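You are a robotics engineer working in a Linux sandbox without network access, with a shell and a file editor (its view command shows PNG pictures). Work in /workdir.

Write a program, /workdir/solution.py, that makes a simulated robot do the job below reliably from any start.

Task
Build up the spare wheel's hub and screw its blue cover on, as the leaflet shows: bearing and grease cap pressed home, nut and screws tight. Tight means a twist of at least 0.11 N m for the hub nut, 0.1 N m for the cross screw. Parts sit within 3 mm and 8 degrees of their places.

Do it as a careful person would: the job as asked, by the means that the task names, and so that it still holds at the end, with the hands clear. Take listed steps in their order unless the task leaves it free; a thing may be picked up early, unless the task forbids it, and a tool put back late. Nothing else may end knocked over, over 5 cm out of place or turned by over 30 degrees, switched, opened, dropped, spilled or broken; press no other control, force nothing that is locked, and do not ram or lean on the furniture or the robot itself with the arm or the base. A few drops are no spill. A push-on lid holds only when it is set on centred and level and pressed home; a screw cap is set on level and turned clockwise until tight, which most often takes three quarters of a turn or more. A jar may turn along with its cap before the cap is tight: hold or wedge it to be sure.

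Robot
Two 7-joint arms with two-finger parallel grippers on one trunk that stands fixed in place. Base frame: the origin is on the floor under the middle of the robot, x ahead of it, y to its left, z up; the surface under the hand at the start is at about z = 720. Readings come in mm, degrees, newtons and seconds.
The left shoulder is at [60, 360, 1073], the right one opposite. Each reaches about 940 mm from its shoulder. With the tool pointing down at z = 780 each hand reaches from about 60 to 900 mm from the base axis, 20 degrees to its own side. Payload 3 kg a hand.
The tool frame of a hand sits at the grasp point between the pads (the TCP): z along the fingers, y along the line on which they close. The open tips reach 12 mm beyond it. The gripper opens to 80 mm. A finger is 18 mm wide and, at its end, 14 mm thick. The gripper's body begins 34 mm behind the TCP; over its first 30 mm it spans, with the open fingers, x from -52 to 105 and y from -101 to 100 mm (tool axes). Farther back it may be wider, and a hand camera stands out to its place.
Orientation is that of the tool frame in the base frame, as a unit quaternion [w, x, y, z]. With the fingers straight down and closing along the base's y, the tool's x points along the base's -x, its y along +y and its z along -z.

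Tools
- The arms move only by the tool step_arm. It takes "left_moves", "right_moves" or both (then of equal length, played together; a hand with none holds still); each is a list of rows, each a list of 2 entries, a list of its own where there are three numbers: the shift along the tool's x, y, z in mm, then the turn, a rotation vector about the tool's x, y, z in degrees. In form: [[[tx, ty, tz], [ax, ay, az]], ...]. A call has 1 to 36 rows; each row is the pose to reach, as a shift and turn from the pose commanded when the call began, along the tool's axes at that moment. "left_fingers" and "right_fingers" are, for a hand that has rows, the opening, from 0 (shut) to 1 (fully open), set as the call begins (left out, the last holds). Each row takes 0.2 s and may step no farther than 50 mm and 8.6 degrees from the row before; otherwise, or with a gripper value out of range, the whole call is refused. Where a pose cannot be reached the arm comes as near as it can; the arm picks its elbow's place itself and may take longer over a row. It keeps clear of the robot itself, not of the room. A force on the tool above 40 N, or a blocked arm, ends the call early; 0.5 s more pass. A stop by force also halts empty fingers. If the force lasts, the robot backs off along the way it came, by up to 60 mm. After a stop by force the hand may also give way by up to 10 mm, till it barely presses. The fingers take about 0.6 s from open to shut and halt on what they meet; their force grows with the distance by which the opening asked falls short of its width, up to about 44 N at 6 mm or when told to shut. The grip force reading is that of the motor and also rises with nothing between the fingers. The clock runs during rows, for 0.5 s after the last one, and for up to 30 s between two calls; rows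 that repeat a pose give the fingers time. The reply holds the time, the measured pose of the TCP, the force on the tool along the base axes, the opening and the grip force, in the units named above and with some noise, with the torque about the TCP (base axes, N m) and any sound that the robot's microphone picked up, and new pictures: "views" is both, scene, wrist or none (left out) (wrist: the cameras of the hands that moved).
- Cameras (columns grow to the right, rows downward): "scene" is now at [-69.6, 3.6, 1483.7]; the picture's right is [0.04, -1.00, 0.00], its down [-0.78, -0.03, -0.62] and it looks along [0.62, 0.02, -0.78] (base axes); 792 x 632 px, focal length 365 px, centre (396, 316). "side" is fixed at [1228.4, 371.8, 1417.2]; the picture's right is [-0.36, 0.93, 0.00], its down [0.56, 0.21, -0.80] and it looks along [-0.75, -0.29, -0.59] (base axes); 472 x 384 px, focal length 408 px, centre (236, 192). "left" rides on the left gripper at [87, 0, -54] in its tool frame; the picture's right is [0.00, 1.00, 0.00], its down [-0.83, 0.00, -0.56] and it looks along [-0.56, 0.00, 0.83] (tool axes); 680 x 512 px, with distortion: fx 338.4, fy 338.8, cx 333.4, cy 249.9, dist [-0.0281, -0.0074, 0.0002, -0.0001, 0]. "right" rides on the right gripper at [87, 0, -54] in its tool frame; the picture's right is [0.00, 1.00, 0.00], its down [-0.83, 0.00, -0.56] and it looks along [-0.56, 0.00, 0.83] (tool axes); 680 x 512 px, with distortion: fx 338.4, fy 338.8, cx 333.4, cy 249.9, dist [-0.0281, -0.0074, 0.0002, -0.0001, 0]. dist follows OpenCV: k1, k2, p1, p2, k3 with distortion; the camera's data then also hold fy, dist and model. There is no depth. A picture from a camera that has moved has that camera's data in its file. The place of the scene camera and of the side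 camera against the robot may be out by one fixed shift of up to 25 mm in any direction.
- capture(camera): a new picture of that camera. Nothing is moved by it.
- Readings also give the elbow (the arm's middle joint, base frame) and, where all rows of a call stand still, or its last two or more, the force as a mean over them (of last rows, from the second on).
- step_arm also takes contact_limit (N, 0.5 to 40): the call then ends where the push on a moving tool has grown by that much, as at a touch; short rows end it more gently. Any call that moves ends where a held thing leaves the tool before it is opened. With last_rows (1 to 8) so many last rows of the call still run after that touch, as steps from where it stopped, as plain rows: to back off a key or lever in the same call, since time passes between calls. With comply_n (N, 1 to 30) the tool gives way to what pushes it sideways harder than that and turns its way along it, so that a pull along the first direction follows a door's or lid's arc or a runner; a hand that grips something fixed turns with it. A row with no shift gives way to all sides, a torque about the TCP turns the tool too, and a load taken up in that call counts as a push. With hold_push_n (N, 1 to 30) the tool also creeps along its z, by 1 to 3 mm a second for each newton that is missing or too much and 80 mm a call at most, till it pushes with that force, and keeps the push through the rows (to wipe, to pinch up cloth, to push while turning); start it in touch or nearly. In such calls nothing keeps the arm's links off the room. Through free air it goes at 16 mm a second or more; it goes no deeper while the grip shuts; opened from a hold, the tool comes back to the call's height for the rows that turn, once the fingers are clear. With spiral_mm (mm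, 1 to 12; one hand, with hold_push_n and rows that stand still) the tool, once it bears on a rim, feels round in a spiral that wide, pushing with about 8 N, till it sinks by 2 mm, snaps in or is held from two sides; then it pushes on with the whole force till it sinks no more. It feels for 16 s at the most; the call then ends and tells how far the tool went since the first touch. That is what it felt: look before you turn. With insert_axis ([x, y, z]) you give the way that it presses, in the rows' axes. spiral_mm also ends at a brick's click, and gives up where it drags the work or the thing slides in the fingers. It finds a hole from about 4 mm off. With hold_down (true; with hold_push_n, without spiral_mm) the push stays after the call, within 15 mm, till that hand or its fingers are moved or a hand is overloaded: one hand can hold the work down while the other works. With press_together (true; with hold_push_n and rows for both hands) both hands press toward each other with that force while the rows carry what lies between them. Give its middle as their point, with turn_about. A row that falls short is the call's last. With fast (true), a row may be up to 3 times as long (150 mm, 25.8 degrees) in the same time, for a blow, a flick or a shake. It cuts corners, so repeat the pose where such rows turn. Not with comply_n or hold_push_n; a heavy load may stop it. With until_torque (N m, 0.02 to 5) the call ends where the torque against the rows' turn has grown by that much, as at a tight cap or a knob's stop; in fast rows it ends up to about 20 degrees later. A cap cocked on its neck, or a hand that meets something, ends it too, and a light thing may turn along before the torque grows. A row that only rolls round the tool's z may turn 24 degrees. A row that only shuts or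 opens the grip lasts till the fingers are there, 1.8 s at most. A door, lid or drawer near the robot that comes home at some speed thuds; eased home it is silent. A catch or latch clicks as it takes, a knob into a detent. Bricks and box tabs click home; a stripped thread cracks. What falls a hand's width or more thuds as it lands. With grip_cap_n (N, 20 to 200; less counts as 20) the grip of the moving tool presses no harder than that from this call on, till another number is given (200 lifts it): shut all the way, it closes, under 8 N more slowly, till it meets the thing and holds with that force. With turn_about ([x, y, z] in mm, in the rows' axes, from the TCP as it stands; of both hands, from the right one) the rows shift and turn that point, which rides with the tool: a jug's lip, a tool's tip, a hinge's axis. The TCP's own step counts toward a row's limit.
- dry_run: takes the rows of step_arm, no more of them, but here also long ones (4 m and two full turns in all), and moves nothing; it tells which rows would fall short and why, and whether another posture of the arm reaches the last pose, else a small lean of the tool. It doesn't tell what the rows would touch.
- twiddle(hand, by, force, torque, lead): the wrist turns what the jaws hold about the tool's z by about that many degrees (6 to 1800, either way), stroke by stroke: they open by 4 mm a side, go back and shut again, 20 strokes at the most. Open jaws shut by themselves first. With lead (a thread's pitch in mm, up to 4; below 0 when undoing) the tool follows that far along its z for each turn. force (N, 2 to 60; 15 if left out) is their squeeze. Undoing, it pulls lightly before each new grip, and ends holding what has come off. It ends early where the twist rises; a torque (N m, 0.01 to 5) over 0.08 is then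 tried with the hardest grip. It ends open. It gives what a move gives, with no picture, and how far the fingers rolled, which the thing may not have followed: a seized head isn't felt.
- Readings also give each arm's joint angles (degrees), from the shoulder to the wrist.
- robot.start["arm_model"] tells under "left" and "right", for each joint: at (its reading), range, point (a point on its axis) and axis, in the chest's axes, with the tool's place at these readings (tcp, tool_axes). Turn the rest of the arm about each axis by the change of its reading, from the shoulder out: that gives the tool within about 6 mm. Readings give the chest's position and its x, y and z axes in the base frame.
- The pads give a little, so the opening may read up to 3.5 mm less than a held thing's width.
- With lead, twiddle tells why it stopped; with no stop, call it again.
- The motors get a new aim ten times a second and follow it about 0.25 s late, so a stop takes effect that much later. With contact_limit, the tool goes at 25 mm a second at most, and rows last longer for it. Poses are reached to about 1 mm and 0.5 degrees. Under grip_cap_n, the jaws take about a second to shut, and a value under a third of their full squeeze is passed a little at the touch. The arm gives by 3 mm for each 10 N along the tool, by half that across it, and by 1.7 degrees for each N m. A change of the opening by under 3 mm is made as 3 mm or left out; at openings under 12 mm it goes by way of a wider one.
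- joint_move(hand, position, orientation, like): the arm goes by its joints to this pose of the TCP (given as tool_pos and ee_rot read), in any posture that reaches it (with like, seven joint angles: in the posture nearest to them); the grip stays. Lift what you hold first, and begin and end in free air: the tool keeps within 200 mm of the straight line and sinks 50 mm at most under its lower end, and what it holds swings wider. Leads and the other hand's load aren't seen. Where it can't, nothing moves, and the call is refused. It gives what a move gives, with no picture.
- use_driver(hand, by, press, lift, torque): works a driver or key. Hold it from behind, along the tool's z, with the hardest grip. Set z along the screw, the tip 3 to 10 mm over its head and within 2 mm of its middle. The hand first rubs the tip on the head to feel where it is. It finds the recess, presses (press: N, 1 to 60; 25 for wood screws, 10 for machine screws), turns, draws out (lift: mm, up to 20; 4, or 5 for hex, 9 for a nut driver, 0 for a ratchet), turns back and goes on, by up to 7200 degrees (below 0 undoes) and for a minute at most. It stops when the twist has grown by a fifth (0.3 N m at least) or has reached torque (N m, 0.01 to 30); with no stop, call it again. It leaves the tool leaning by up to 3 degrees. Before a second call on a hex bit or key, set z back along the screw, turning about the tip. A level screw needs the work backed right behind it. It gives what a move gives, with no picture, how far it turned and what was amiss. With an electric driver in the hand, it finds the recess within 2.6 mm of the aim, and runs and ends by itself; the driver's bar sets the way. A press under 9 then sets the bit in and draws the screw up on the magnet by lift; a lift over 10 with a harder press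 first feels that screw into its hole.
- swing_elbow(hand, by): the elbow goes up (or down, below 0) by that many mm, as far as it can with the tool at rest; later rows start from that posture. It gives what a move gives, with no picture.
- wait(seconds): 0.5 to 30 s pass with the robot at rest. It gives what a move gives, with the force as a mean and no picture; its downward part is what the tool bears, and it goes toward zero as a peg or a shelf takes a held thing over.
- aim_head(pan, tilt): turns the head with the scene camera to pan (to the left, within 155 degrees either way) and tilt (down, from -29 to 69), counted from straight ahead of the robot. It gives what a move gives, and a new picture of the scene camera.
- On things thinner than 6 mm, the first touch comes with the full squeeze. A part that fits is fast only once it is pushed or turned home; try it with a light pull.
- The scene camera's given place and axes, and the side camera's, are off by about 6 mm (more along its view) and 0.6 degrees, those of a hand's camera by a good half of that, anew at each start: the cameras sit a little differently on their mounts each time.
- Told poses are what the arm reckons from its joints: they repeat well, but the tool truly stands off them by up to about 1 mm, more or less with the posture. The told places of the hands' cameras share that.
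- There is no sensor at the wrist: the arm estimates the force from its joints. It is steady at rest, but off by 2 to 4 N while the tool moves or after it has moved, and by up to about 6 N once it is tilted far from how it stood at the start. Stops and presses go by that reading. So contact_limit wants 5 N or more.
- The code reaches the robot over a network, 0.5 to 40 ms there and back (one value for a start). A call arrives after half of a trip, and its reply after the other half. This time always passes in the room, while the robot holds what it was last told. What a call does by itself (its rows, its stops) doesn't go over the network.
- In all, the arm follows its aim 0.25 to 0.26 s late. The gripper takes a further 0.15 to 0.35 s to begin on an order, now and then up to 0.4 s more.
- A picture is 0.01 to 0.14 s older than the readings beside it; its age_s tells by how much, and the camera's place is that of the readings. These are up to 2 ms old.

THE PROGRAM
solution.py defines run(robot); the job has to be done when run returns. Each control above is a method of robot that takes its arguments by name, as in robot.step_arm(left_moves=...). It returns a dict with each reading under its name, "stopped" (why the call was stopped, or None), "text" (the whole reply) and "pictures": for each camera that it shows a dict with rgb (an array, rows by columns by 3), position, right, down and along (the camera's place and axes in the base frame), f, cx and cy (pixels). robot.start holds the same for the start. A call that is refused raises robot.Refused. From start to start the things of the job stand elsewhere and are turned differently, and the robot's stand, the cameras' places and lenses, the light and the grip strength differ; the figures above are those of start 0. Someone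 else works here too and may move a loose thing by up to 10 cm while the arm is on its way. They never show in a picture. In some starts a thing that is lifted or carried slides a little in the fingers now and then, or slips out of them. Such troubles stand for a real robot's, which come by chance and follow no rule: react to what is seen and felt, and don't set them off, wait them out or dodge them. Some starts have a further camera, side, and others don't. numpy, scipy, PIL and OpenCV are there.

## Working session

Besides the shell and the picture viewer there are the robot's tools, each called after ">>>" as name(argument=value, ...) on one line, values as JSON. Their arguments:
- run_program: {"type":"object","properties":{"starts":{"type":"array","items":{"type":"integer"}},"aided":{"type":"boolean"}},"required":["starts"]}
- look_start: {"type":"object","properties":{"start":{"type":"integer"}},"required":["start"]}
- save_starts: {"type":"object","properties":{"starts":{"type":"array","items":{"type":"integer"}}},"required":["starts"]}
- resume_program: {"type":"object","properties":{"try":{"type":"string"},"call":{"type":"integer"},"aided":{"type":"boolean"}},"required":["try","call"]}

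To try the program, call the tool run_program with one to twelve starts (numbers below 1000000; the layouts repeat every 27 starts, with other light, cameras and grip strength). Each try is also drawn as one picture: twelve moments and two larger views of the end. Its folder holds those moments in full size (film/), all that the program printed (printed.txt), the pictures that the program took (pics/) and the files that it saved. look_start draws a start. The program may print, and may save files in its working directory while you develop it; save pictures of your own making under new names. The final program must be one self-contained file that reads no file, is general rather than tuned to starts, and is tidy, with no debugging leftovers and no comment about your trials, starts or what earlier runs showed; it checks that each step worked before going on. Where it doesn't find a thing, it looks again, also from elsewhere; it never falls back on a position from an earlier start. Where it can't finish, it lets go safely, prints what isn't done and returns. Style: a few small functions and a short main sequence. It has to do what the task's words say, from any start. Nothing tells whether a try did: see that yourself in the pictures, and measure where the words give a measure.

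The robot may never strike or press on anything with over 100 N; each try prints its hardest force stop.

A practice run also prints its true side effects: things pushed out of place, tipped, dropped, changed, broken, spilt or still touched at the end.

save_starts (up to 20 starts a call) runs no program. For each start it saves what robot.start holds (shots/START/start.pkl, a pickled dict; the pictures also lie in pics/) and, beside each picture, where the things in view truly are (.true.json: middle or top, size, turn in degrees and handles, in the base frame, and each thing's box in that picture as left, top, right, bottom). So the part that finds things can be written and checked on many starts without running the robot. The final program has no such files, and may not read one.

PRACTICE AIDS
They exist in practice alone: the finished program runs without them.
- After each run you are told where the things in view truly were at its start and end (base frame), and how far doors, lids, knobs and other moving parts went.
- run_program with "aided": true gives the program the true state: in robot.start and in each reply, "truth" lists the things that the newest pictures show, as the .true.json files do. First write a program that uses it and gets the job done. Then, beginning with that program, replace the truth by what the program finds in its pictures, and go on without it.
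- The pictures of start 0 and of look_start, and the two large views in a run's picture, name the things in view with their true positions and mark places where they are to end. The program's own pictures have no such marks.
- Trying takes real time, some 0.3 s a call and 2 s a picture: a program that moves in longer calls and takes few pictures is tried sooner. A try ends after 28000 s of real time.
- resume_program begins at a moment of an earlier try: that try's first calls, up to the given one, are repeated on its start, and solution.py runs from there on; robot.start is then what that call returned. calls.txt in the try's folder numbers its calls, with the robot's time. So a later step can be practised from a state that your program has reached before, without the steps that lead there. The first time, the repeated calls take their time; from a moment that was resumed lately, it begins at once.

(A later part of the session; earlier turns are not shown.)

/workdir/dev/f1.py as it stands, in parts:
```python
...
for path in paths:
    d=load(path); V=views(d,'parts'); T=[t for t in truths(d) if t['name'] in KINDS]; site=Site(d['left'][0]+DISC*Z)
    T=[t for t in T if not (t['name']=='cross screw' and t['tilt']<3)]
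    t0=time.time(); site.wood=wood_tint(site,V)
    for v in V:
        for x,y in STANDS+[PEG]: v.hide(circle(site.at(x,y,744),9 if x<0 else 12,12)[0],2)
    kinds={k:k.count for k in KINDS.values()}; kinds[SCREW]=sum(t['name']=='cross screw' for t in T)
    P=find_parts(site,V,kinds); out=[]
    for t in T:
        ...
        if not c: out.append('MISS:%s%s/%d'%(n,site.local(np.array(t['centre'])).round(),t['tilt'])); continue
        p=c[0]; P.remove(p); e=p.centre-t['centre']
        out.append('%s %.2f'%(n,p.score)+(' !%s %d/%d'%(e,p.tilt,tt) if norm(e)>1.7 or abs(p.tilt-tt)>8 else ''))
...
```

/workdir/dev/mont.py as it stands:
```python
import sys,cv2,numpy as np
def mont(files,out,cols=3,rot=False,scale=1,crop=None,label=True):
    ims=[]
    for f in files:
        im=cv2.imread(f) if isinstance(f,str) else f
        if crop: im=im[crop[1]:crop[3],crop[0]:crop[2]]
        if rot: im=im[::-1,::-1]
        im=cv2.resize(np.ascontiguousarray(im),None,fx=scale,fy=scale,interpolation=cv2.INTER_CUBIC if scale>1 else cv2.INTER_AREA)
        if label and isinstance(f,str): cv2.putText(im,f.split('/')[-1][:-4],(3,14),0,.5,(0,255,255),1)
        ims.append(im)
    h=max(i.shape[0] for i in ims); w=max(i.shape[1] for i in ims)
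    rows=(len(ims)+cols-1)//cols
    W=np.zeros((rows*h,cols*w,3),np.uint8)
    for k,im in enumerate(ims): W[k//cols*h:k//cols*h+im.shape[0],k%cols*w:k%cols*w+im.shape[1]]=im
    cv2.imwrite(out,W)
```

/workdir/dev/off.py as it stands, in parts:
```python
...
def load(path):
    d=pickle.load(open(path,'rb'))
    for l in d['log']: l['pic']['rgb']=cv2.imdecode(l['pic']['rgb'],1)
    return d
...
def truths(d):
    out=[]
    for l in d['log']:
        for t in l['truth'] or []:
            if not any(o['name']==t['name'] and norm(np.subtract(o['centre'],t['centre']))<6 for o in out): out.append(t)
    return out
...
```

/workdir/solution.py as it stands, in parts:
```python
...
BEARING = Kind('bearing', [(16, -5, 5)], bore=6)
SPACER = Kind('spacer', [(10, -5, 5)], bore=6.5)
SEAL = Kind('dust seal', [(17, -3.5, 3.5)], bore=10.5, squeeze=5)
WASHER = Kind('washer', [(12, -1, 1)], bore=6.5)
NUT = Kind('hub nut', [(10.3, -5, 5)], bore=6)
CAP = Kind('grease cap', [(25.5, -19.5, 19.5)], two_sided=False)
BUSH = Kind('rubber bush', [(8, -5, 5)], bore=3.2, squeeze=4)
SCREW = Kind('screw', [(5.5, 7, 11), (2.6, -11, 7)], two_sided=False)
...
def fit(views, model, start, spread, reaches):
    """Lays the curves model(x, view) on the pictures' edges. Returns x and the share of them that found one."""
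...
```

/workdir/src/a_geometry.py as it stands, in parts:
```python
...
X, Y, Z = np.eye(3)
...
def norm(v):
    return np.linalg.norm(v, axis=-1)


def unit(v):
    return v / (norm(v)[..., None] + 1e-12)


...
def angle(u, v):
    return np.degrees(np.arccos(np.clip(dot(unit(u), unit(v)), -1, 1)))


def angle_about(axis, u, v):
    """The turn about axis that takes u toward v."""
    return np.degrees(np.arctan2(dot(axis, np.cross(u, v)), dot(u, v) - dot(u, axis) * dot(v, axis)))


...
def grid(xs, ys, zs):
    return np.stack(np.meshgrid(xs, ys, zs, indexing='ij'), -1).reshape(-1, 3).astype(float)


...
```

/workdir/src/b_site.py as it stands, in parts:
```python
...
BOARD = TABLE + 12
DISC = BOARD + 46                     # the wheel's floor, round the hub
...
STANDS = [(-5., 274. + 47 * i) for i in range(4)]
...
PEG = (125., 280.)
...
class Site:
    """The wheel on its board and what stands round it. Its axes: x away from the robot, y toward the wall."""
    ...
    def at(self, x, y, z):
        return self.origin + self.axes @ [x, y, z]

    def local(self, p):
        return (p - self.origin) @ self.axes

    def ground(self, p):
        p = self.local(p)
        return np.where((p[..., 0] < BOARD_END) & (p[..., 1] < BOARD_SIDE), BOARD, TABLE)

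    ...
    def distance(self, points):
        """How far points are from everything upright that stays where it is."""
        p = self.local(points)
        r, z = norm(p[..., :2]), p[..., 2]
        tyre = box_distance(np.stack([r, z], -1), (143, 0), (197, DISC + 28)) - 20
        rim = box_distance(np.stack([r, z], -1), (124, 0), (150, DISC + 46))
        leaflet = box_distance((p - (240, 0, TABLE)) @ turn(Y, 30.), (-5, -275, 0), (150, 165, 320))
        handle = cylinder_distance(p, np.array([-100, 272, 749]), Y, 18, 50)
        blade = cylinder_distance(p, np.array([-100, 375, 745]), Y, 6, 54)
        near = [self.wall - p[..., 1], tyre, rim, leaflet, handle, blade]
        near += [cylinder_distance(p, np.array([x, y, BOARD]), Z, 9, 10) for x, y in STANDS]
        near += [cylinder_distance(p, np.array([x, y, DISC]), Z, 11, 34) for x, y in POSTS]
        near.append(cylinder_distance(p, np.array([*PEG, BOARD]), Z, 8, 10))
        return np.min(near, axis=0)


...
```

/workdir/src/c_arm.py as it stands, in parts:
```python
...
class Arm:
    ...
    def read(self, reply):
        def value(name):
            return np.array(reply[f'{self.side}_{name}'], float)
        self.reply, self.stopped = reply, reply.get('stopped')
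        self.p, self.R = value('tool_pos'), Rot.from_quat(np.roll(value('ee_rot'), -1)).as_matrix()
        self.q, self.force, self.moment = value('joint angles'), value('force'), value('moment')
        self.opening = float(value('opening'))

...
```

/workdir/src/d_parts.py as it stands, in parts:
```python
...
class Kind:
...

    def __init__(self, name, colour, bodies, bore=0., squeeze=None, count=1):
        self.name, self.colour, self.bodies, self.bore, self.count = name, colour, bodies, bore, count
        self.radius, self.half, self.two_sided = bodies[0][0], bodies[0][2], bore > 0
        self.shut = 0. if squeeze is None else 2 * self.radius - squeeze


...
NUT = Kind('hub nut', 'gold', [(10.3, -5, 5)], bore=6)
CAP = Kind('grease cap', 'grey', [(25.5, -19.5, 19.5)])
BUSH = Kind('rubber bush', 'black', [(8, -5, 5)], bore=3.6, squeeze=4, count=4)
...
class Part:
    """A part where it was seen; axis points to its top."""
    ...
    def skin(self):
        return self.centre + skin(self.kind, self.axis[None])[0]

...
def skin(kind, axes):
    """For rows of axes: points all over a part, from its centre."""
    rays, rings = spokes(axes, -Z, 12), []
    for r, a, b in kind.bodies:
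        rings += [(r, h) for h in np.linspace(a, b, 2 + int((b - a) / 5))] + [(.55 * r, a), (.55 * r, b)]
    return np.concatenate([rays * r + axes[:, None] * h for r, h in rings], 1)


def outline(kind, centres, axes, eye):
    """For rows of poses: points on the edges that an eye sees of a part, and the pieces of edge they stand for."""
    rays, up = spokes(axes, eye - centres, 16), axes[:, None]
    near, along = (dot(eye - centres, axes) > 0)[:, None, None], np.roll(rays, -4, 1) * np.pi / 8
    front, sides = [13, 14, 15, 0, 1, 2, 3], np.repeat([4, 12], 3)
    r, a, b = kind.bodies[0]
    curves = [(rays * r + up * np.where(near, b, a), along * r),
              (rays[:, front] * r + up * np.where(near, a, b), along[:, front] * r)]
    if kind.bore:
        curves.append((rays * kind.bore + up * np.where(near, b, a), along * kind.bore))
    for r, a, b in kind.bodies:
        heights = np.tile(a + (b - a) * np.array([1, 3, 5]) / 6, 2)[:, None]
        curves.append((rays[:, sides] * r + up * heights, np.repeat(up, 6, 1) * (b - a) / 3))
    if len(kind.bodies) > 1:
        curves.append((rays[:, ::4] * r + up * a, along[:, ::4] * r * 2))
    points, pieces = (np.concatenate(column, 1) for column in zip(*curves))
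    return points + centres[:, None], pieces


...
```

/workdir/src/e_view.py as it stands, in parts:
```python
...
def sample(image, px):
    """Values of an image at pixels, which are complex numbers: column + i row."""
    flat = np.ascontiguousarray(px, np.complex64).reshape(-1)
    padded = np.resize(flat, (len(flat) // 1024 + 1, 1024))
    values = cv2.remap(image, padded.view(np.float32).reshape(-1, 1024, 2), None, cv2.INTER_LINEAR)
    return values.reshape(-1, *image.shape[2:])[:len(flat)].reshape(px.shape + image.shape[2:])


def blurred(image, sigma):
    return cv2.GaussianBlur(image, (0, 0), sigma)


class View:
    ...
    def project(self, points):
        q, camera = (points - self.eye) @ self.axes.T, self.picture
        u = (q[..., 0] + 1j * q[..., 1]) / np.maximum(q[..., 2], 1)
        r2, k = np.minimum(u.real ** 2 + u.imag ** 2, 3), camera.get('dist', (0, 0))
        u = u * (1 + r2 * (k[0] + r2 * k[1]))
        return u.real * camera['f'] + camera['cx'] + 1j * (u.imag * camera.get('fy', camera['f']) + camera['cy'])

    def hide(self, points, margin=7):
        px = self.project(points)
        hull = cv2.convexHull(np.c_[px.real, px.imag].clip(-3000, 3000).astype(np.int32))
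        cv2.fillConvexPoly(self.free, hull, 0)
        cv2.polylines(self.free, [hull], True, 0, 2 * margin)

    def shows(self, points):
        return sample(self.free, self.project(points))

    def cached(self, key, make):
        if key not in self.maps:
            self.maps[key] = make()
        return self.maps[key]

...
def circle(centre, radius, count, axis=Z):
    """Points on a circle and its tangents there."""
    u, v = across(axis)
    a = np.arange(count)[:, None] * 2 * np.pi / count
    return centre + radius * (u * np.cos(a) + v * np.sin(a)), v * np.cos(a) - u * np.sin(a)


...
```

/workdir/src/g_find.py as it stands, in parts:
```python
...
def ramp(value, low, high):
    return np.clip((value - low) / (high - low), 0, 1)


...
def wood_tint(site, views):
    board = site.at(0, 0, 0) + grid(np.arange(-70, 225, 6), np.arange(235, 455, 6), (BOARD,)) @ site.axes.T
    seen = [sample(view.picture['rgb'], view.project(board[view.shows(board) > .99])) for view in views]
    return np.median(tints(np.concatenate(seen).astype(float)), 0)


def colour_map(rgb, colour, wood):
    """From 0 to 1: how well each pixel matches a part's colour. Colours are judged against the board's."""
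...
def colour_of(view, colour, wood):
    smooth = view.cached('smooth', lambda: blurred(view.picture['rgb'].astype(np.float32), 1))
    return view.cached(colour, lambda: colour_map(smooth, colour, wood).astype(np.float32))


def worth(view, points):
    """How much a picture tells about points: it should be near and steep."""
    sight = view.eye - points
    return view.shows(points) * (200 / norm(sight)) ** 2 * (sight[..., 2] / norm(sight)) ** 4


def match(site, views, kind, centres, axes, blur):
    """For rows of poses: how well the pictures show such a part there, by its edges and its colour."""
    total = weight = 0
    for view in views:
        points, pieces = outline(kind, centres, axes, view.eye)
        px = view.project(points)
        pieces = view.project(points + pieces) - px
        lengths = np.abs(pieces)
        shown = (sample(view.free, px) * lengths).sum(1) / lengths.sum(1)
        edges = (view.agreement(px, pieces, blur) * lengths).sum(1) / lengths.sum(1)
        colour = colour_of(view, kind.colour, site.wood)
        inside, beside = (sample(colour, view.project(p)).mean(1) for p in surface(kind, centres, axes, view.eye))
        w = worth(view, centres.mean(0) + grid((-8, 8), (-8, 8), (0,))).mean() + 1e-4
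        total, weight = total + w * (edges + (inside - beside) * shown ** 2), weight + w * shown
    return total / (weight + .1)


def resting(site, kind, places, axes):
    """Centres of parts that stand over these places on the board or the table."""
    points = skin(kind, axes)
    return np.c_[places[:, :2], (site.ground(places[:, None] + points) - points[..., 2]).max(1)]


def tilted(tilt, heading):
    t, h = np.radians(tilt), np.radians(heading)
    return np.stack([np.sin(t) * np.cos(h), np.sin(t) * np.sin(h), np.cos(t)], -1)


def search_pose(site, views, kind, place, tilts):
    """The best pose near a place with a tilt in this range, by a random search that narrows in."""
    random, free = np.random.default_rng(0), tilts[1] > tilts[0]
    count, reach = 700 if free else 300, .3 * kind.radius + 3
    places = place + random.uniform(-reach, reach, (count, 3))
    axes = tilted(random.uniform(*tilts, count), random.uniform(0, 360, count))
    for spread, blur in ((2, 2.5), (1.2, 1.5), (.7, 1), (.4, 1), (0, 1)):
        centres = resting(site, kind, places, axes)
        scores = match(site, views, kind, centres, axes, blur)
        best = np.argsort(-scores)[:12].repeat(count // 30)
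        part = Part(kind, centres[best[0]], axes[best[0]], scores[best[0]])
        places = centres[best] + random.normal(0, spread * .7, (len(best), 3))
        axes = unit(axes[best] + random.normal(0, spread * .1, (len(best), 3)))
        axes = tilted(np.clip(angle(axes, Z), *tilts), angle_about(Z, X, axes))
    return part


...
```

```bash
cd /workdir; python - <<'E'
s=open('/workdir/src/g_find.py').read()
i=s.index('def search_pose')
s=s[:i]+'''def search_pose(site, views, kind, place, tilts, rounds=5):
    """The best pose near a place with a tilt in this range, by a random search that narrows in."""
    random, count = np.random.default_rng(0), (120 if tilts[1] > tilts[0] else 50) * rounds
    places = place + random.uniform(-1, 1, (count, 3)) * (.3 * kind.radius + 2 + .2 * rounds)
    axes = tilted(random.uniform(*tilts, count), random.uniform(0, 360, count))
    for spread, blur in ((2, 2.5), (1.2, 1.5), (.7, 1), (.4, 1), (0, 1))[:rounds]:
        centres = resting(site, kind, places, axes)
        scores = match(site, views, kind, centres, axes, blur)
        best = np.argsort(-scores)[:10].repeat(count // 25)
        part = Part(kind, centres[best[0]], axes[best[0]], scores[best[0]])
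        places = centres[best] + random.normal(0, spread * .7, (len(best), 3))
        axes = unit(axes[best] + random.normal(0, spread * .1, (len(best), 3)))
        axes = tilted(np.clip(angle(axes, Z), *tilts), angle_about(Z, X, axes))
    return part


def locate(site, views, kind, place, rounds=5):
    """The pose that best explains a part near a place. It may stand, lie or lean, which is less likely."""
    views = sorted(views, key=lambda view: -worth(view, place))[:3 if rounds > 2 else 2]
    ways = [((0, 0), 0), ((8, 20 if kind is CAP else 60), .08)]
    if kind is SCREW:
        ways = [((80, 80), 0), ((180, 180), .03), ((25, 135), .08)]
    elif kind in (BUSH, SPACER, NUT):
        ways.append(((90, 90), .04))
    found = [(search_pose(site, views, kind, place, tilts, rounds), doubt) for tilts, doubt in ways[:rounds]]
    return max(found, key=lambda pair: pair[0].score - pair[1])[0]


def top_view(site, views, height):
    """Places on a grid of 1 mm over the board and the table, and their colours as all pictures show them."""
    xs, ys = np.arange(-190, 400), np.arange(150, site.wall - 2)
    places = site.at(0, 0, 0) + grid(xs, ys, (0,)).reshape(len(xs), len(ys), 3) @ site.axes.T
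    places[..., 2] = site.ground(places) + height
    weights = [worth(view, places)[..., None] ** 2 for view in views]
    rgb = sum(sample(view.picture['rgb'], view.project(places)) * w for view, w in zip(views, weights))
    return places, (rgb / (sum(weights) + 1e-9)).astype(np.float32), sum(weights)[..., 0] > 1e-3


def spots(places, image, usable, size, count):
    """The middles of the clearest blobs of about this radius; board and table are judged apart."""
    blobs = 0
    for level in np.unique(places[..., 2]):
        mask = (usable & (places[..., 2] == level)).astype(np.float32)
        background = blurred(image * mask, size * 2) / (blurred(mask, size * 2) + 1e-3)
        blobs = blobs + blurred((image - background) * mask, size * .6)
    peaks = np.argwhere((blobs == cv2.dilate(blobs, np.ones((9, 9)))) & (blobs > .03) & usable)
    return [places[i, j] for i, j in sorted(peaks, key=lambda ij: -blobs[tuple(ij)])[:count]]


def candidates(site, views, kind, count, known):
    """Poses that parts of a kind may have, beside those that are known."""
    places, rgb, seen = top_view(site, views, 39 if kind is CAP else 5)
    usable = seen & (site.distance(places * [1, 1, 0] + Z * (BOARD + 5)) > 1.5)
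    for part in known:
        usable &= part.distance(places) > 2
    size = max(.9 * kind.radius, 5)
    if kind.colour in ('red', 'orange', 'gold'):
        found = spots(places, colour_map(rgb, kind.colour, site.wood).astype(np.float32), usable, size, 2)
    else:
        light = np.log(rgb[..., 2] + 3) * (1 if kind in (SCREW, CAP) else -1)
        found = spots(places, colour_map(rgb, 'grey', site.wood).astype(np.float32), usable, size, 14)
        found += [p for p in spots(places, light, usable, size, 12) if all(norm(p - q) > 3 for q in found)]
    rough = sorted((locate(site, views, kind, place, 2) for place in found), key=lambda part: -part.score)
    return [locate(site, views, kind, part.centre) for part in rough[:count + 3] if part.score > .25]


def find_parts(site, views, wanted, known=()):
    """The loose parts that these pictures show beside the known ones; wanted says how many of each kind."""
    parts = list(known)
    for group in ([CAP], [BEARING], [SEAL], [NUT], [SPACER, BUSH, SCREW]):
        for view in views:
            for part in parts:
                view.hide(part.skin(), 2)
        left = {kind: wanted[kind] for kind in group if wanted.get(kind)}
        found = [part for kind in left for part in candidates(site, views, kind, left[kind], parts)]
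        for part in sorted(found, key=lambda part: -part.score):
            apart = all(other.distance(part.skin()).min() > -2.5 and other.distance(part.centre) > 1 for other in parts)
            if part.score > .55 and apart and left[part.kind]:
                parts.append(part)
                left[part.kind] -= 1
    return parts[len(known):]
'''
s=s.replace("total + w * (edges + (inside - beside) * shown ** 2)","total + w * (edges + kind.hue * (inside - beside) * shown ** 2)")
s=s.replace("total, weight = total + w * (edges + kind.hue * (inside - beside) * shown ** 2), weight + w * shown",
"total += w * (2 * edges if kind is CAP else edges + (inside - beside) * shown ** 2)\n        weight += w * shown")
open('/workdir/src/g_find.py','w').write(s)
s=open('/workdir/src/b_site.py').read()
s=s.replace("Z, 9, 10) for x, y in STANDS","Z, 9, 8) for x, y in STANDS")
open('/workdir/src/b_site.py','w').write(s)
s=open('/workdir/dev/f1.py').read()
s=s.replace("""    for v in V:
        for x,y in STANDS+[PEG]: v.hide(circle(site.at(x,y,744),9 if x<0 else 12,12)[0],2)
""","""    known=[Part(WASHER,site.at(*PEG,743))]+[Part(SCREW,t['centre']) for t in truths(d) if t['name']=='cross screw' and t['tilt']<3]
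""").replace("find_parts(site,V,kinds)","find_parts(site,V,kinds,known)").replace("e=p.centre-t['centre']","e=p.centre-t['centre']-off").replace("    t0=time","    off=(site.origin-[t for t in truths(d) if t['name']=='spare wheel'][0]['centre'])*[1,1,0]\n    t0=time")
s=s.replace("V=views(d,'parts'); T=","W=views(d,'wheel'); x=np.r_[np.zeros(6),d['left'][0]+DISC*Z,0]; x,_=fit(W,wheel_model,x,[3,3,4,.4,.4,.4,5,5,1.5,.05],(12,8,5,3,2,2)); d['left']=(x[6:9]-DISC*Z,); V=views(d,'parts',mount=x[:6]); T=")
open('/workdir/dev/f1.py','w').write(s)
E
export OMP_NUM_THREADS=1 OPENBLAS_NUM_THREADS=1; (python dev/f1.py 0 22 1 14 17 18 19 > /tmp/a.txt &  python dev/f1.py 20 21 23 3 4 6 8 >/tmp/b.txt; wait); cat /tmp/a.txt /tmp/b.txt
```

```text
start0/ 20s spac 1.17 | seal 1.60 | bush 1.25 | bush 1.25 | bush 1.19 | bush 1.27 | bear 1.49 | nut 1.56 | cap 0.63 ![-0.9 -1.9  0.5] 0/0 | MISS:scre[ 72. 471. 724.]/81 | scre 1.31 | scre 1.19 FALSE:screw[-101.  335.  736.]0.94
start22 19s spac 1.41 | seal 1.54 | bush 1.31 | bush 0.88 | MISS:bush[149. 244. 737.]/0 | bush 1.22 ![-1.8  0.9  0. ] 0/0 | bear 1.12 ![-2.8  0.8  0.5] 35/34 | nut 1.48 | cap 0.83 ![ 1.  -0.1  2.1] 8/0 | scre 1.14 | scre 1.25
start1/ 20s spac 1.60 | seal 1.64 | bush 1.16 | MISS:bush[-58. 469. 724.]/0 | bush 1.13 | bush 0.93 | bear 1.57 | nut 1.40 | cap 0.69 | scre 1.20 | MISS:scre[131. 472. 730.]/180 FALSE:screw[-101.  335.  736.]0.96
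start14 18s spac 1.55 | seal 1.64 | bush 1.19 | bush 1.29 | bush 1.20 | bush 1.39 | bear 0.73 | nut 1.62 | cap 0.72 | scre 1.18 | scre 1.32 | scre 1.28
start17 20s spac 1.65 | seal 1.75 | bush 1.07 | bush 1.24 | bush 1.21 | bush 0.98 | bear 1.60 | nut 1.56 | cap 0.69 ![-1.2  1.9  0.5] 0/0 | scre 1.30 | scre 1.11
start18 19s spac 1.56 | seal 1.55 | bush 0.72 | MISS:bush[ 27. 474. 729.]/90 | bush 0.84 ![-0.7  2.6  3. ] 25/0 | bush 1.18 ![0.4 1.9 0. ] 0/0 | bear 1.49 | nut 1.60 | cap 0.77 | scre 1.27 | scre 0.95
start19 19s spac 1.49 | seal 1.57 | bush 1.07 | bush 0.77 ![ 1.4 -2.9  4.4] 58/0 | bush 1.20 ![-1.7  0.9  0. ] 0/0 | bush 1.03 ![-0.7  1.6  0. ] 0/0 | bear 1.55 | nut 1.50 | cap 0.70 ![-0.4  1.6  0.5] 0/0 | scre 1.18 | scre 1.22
start20 19s spac 1.59 | seal 1.64 ![-1.  -0.8  1.3] 27/27 | bush 1.02 | MISS:bush[-54. 468. 727.]/90 | MISS:bush[281. 264. 724.]/0 | bush 1.34 | bear 1.50 | nut 1.53 | cap 0.69 ![-2.3 -1.7  0.5] 0/0 | scre 1.25 | scre 1.21 | scre 0.96 ![-0.6  0.3  2.1] 94/80 FALSE:rubber bush[-44. 464. 739.]0.76
start21 20s spac 1.55 | seal 1.60 | bush 1.13 | bush 0.97 ![-0.5 -0.9 -1. ] 0/11 | bush 1.15 | bush 1.15 | bear 1.49 | nut 1.55 | cap 0.83 | scre 1.36 | scre 0.98
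start23 20s spac 1.51 | seal 1.70 | bush 0.91 | bush 0.79 ![ 0.1 -0.6 -3. ] 0/26 | bush 1.36 | bush 1.04 | bear 1.25 ![-1.7  0.3  1.5] 42/38 | nut 1.39 | cap 0.80 ![ 2.  -1.5  0.5] 0/0 | MISS:scre[ 59. 468. 724.]/80 | scre 1.06 | scre 1.05 FALSE:screw[-100.  400.  736.]0.87
start3/ 19s spac 1.17 | seal 1.44 | bush 1.11 | bush 1.22 | bush 0.92 ![-1.   2.2  0. ] 0/0 | bush 1.25 | bear 1.56 | nut 1.55 | cap 0.84 ![ 2.1 -0.1  0.5] 0/0 | scre 1.11 | scre 1.32
start4/ 21s spac 1.17 | seal 1.60 | bush 0.98 | bush 1.43 | bush 1.36 | bush 1.38 | bear 1.49 | nut 1.43 | cap 0.72 | scre 1.08 | scre 1.02 | scre 1.16
start6/ 19s spac 1.50 | seal 1.67 | MISS:bush[ 54. 475. 727.]/149 | bush 0.98 | bush 0.94 | bush 1.12 | bear 1.70 | nut 1.63 | cap 0.68 | scre 1.34 | scre 1.20
start8/ 18s spac 1.18 | seal 1.66 | bush 0.75 | bush 0.94 | bush 1.15 | bush 1.02 | bear 1.51 | nut 1.52 | cap 0.70 | scre 1.35 | MISS:scre[ 49. 358. 736.]/80 | scre 1.21 FALSE:screw[-101.  333.  737.]0.87
```

```bash
cd /workdir; cat > dev/v7.py <<'E'
exec(open('/workdir/dev/off.py').read())
def crop(v,c,r,n=200,P=None):
    px=v.project(c); s=r*338/((c-v.eye)@v.axes[2]); k=n/2/s
    M=np.array([[k,0,n/2-px.real*k],[0,k,n/2-px.imag*k]])
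    im=cv2.warpAffine(v.picture['rgb'][:,:,::-1],M,(n,n),flags=cv2.INTER_CUBIC); im=(np.sqrt(im/max(np.percentile(im,99),1)).clip(0,1)*255).astype(np.uint8)
    if P is not None:
        for p in v.project(P).ravel(): cv2.circle(im,(int(round((p.real-px.real)*k+n/2)),int(round((p.imag-px.imag)*k+n/2))),1,(0,255,0),-1)
    return im
if __name__=='__main__':
  ims=[]
  for k,n,rel in ((0,CAP,(125,444,751.5)),(23,CAP,(48,397,751.5)),(22,BUSH,(149,244,737)),(1,BUSH,(-58,469,725)),(18,BUSH,(27,474,728)),(6,BUSH,(55,476,728)),(20,BUSH,(-52,469,728))):
    d=load(glob.glob(f'runs/03[56]_start{k}/data.pkl')[0]); V=views(d,'parts'); site=Site(d['left'][0]+DISC*Z); c=site.at(*rel)
    for v in sorted(V,key=lambda v:-worth(v,c))[:6]: ims.append(crop(v,c,n.radius*2.2,P=outline(n,c[None],Z[None],v.eye)[0] if n is CAP else None))
  mont(ims,'v/parts.png',cols=6)
E
python dev/v7.py
```

```text
(no output)
```

View /workdir/v/parts.png

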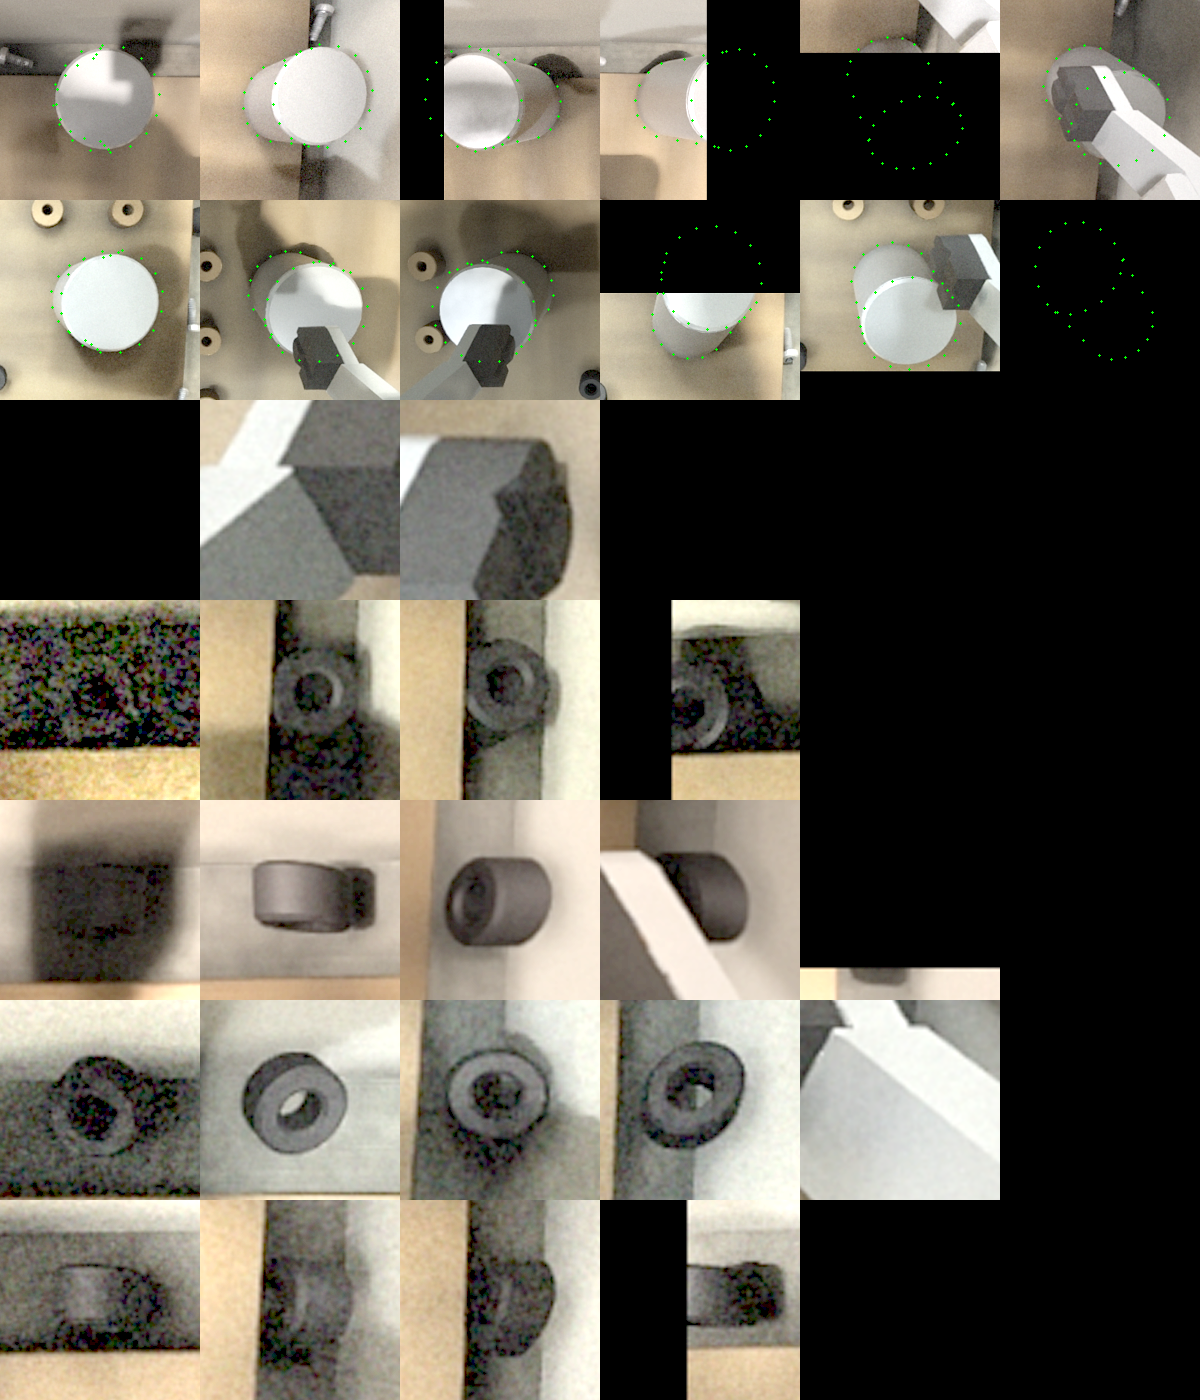

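```bash
cd /workdir; python - <<'E'
s=open('/workdir/src/g_find.py').read()
s=s.replace('''    """How much a picture tells about points: it should be near and steep."""
    sight = view.eye - points
    return view.shows(points) * (200 / norm(sight)) ** 2 * (sight[..., 2] / norm(sight)) ** 4
''','''    """How much a picture tells about points: it should be near, steep and out of the shade."""
    sight, px = view.eye - points, view.project(points)
    light = view.cached('light', lambda: ramp(blurred(view.log[..., 1], 5), 2.4, 4.1) ** 2)
    return sample(view.free, px) * sample(light, px) * (200 / norm(sight)) ** 2 * (sight[..., 2] / norm(sight)) ** 3
''')
s=s.replace("        w = worth(view, centres.mean(0) + grid((-8, 8), (-8, 8), (0,))).mean() + 1e-4\n","")
s=s.replace("    total = weight = 0\n    for view in views:","    total = weight = 0\n    weights = np.array([worth_near(view, centres.mean(0)) for view in views]) + 1e-4\n    for view, w in zip(views, weights / weights.max()):")
s=s.replace("def match(","def worth_near(view, place):\n    return worth(view, place + grid((-7, 7), (-7, 7), (0,))).mean()\n\n\ndef match(")
s=s.replace("-worth(view, place))","-worth_near(view, place))")
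s=s.replace("site.distance(places * [1, 1, 0] + Z * (BOARD + 5)) > 1.5","site.distance(places * [1, 1, 0] + Z * (BOARD + 8)) > 1.5")
open('/workdir/src/g_find.py','w').write(s)
s=open('/workdir/src/d_parts.py').read()
s=s.replace("curves = [(rays * r + up","curves = [(rays * (r - kind.bevel) + up")
s=s.replace("bore=0., squeeze=None, count=1):","bore=0., bevel=.3, squeeze=None, count=1):").replace("self.radius, self.half, self.two_sided = bodies[0][0], bodies[0][2], bore > 0","self.radius, self.half, self.bevel, self.two_sided = bodies[0][0], bodies[0][2], bevel, bore > 0")
s=s.replace("[(25.5, -19.5, 19.5)])","[(25.3, -19.5, 19.2)], bevel=1.3)")
open('/workdir/src/d_parts.py','w').write(s)
s=open('/workdir/src/b_site.py').read()
s=s.replace("np.array([-100, 375, 745]), Y, 6, 54)","np.array([-100, 375, 744]), Y, 7, 54)")
open('/workdir/src/b_site.py','w').write(s)
E
cat > dev/f1.sh <<'E'
export OMP_NUM_THREADS=1 OPENBLAS_NUM_THREADS=1; (python dev/f1.py 0 22 1 14 17 18 19 > /tmp/a.txt &  python dev/f1.py 20 21 23 3 4 6 8 >/tmp/b.txt; wait); cat /tmp/a.txt /tmp/b.txt
E
bash dev/f1.sh
```

```text
start0/ 20s spac 1.25 | seal 1.56 | bush 1.26 | bush 1.27 | bush 1.20 | bush 1.29 | bear 1.62 | nut 1.60 | cap 1.11 | scre 1.07 | scre 1.28 | scre 1.17
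start22 18s spac 1.43 | seal 1.55 | bush 1.34 | bush 0.91 | MISS:bush[149. 244. 737.]/0 | bush 1.29 ![-1.7  0.8  0. ] 0/0 | bear 1.23 ![-2.9  0.7  0.5] 35/34 | nut 1.48 | cap 1.07 | scre 1.20 | scre 1.25
start1/ 22s spac 1.62 | seal 1.64 | bush 1.22 | MISS:bush[-58. 469. 724.]/0 | bush 1.23 | bush 1.02 | bear 1.68 | nut 1.40 | cap 1.12 | scre 1.24 | MISS:scre[131. 472. 730.]/180 FALSE:screw[300. 273. 724.]0.61
start14 20s spac 1.58 | seal 1.61 | bush 1.19 | bush 1.31 | bush 1.33 | bush 1.39 | bear 0.97 | nut 1.62 | cap 1.22 | scre 1.18 | scre 1.30 | scre 1.28
start17 18s spac 1.67 | seal 1.73 | bush 1.05 | bush 1.25 | bush 1.22 | bush 1.00 | bear 1.68 | nut 1.55 | cap 1.07 | scre 1.29 | scre 1.05
start18 19s spac 1.57 | seal 1.52 | bush 0.86 | MISS:bush[ 27. 474. 729.]/90 | bush 0.88 ![-0.8  2.5  2.6] 21/0 | bush 1.28 | bear 1.53 | nut 1.60 | cap 1.20 | scre 1.23 | scre 0.92
start19 21s spac 1.51 | seal 1.43 | bush 1.07 | bush 0.78 ![ 1.2 -3.   4.4] 58/0 | bush 1.23 | bush 1.07 | bear 1.55 | nut 1.49 | cap 0.94 | scre 1.16 | scre 1.24
start20 18s spac 1.60 | seal 1.60 ![-1.  -0.7  1.3] 27/27 | bush 1.03 | MISS:bush[-54. 468. 727.]/90 | bush 0.68 ![0.1 4.  4.4] 54/0 | bush 1.36 | bear 1.56 | nut 1.62 | cap 1.07 ![-1.6 -0.6  0.5] 0/0 | scre 1.25 ![-1.7  0.   0.6] 80/80 | scre 1.20 | scre 1.03 ![-1.4  0.3  2. ] 93/80 FALSE:rubber bush[-44. 464. 739.]0.81
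start21 20s spac 1.56 | seal 1.61 | bush 1.15 | MISS:bush[ 66. 468. 726.]/11 | bush 1.26 | bush 1.17 | bear 1.55 | nut 1.54 | cap 1.23 | scre 1.27 | scre 0.97
start23 21s spac 1.51 | seal 1.70 | bush 0.89 | bush 0.79 ![ 0.5 -0.1 -3. ] 0/26 | bush 1.39 | bush 1.13 | bear 1.25 ![-1.7  0.3  1.3] 41/38 | nut 1.52 | cap 1.16 | scre 0.87 | scre 0.97 ![-0.2 -1.6  0.6] 80/80 | scre 1.15
start3/ 21s spac 1.20 | seal 1.42 | bush 1.12 | bush 1.23 | bush 1.07 ![-1.   2.2  0. ] 0/0 | bush 1.26 | bear 1.57 | nut 1.56 | cap 1.10 | scre 1.16 | scre 1.30
start4/ 19s spac 1.27 | seal 1.60 | bush 1.04 | bush 1.45 | bush 1.36 | bush 1.37 | bear 1.56 | nut 1.56 | cap 1.17 | scre 1.05 | scre 0.97 | scre 1.15
start6/ 20s spac 1.61 | seal 1.69 | MISS:bush[ 54. 475. 727.]/149 | bush 0.99 | bush 1.00 | bush 1.15 | bear 1.72 | nut 1.64 | cap 1.13 | scre 1.35 | scre 1.19 FALSE:rubber bush[128. 287. 738.]0.55
start8/ 20s spac 1.21 | seal 1.65 | bush 0.73 | bush 0.99 | bush 1.17 | bush 1.03 | bear 1.53 | nut 1.52 | cap 0.97 | scre 1.33 | scre 1.25 | scre 1.20
```

```bash
cd /workdir; cat > dev/v8.py <<'E'
__name__='x'; exec(open('/workdir/dev/v7.py').read())
ims=[]
for k,n,rel in ((1,BUSH,(-58,469,725)),(18,BUSH,(27,474,728)),(6,BUSH,(55,476,728)),(20,BUSH,(-52,469,728)),(21,BUSH,(66,469,726)),(19,BUSH,(-74,458,737)),(1,SCREW,(131,472,731))):
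    d=load(glob.glob(f'runs/03[56]_start{k}/data.pkl')[0]); V=views(d,'parts'); site=Site(d['left'][0]+DISC*Z); c=site.at(*rel); site.wood=wood_tint(site,V)
    p=locate(site,V,n,c); print(k,site.local(p.centre)-rel,p.tilt,p.score)
    for v in sorted(V,key=lambda v:-worth_near(v,c))[:3]:
        ims.append(crop(v,c,18,P=outline(n,p.centre[None],p.axis[None],v.eye)[0]))
        v.picture={**v.picture,'rgb':cv2.cvtColor((colour_of(v,n.colour,site.wood)*255).astype(np.uint8),cv2.COLOR_GRAY2BGR)}; ims.append(crop(v,c,18))
mont(ims,'v/parts.png',cols=6)
E
python dev/v8.py
```

```text
1 [-3.4 -1.6  3.9] 57.11552992982784 0.7517654448773817
18 [ 0.9 -0.   0.7] 90.0 0.6945213576285812
6 [-0.9 -0.2 -1.2] 25.188969343858094 0.9423245588954168
20 [ 8.1 -5.3 10.4] 90.0 0.7459686909181612
21 [-0.8 -0.8 -1.4] 0.00011459347208369784 0.9810339308514786
19 [-1.3 -2.5  1. ] 0.00011459347208369784 0.6933418600738395
1 [-0.8 -1.   3.8] 80.00000000002021 0.4851803736046328
```

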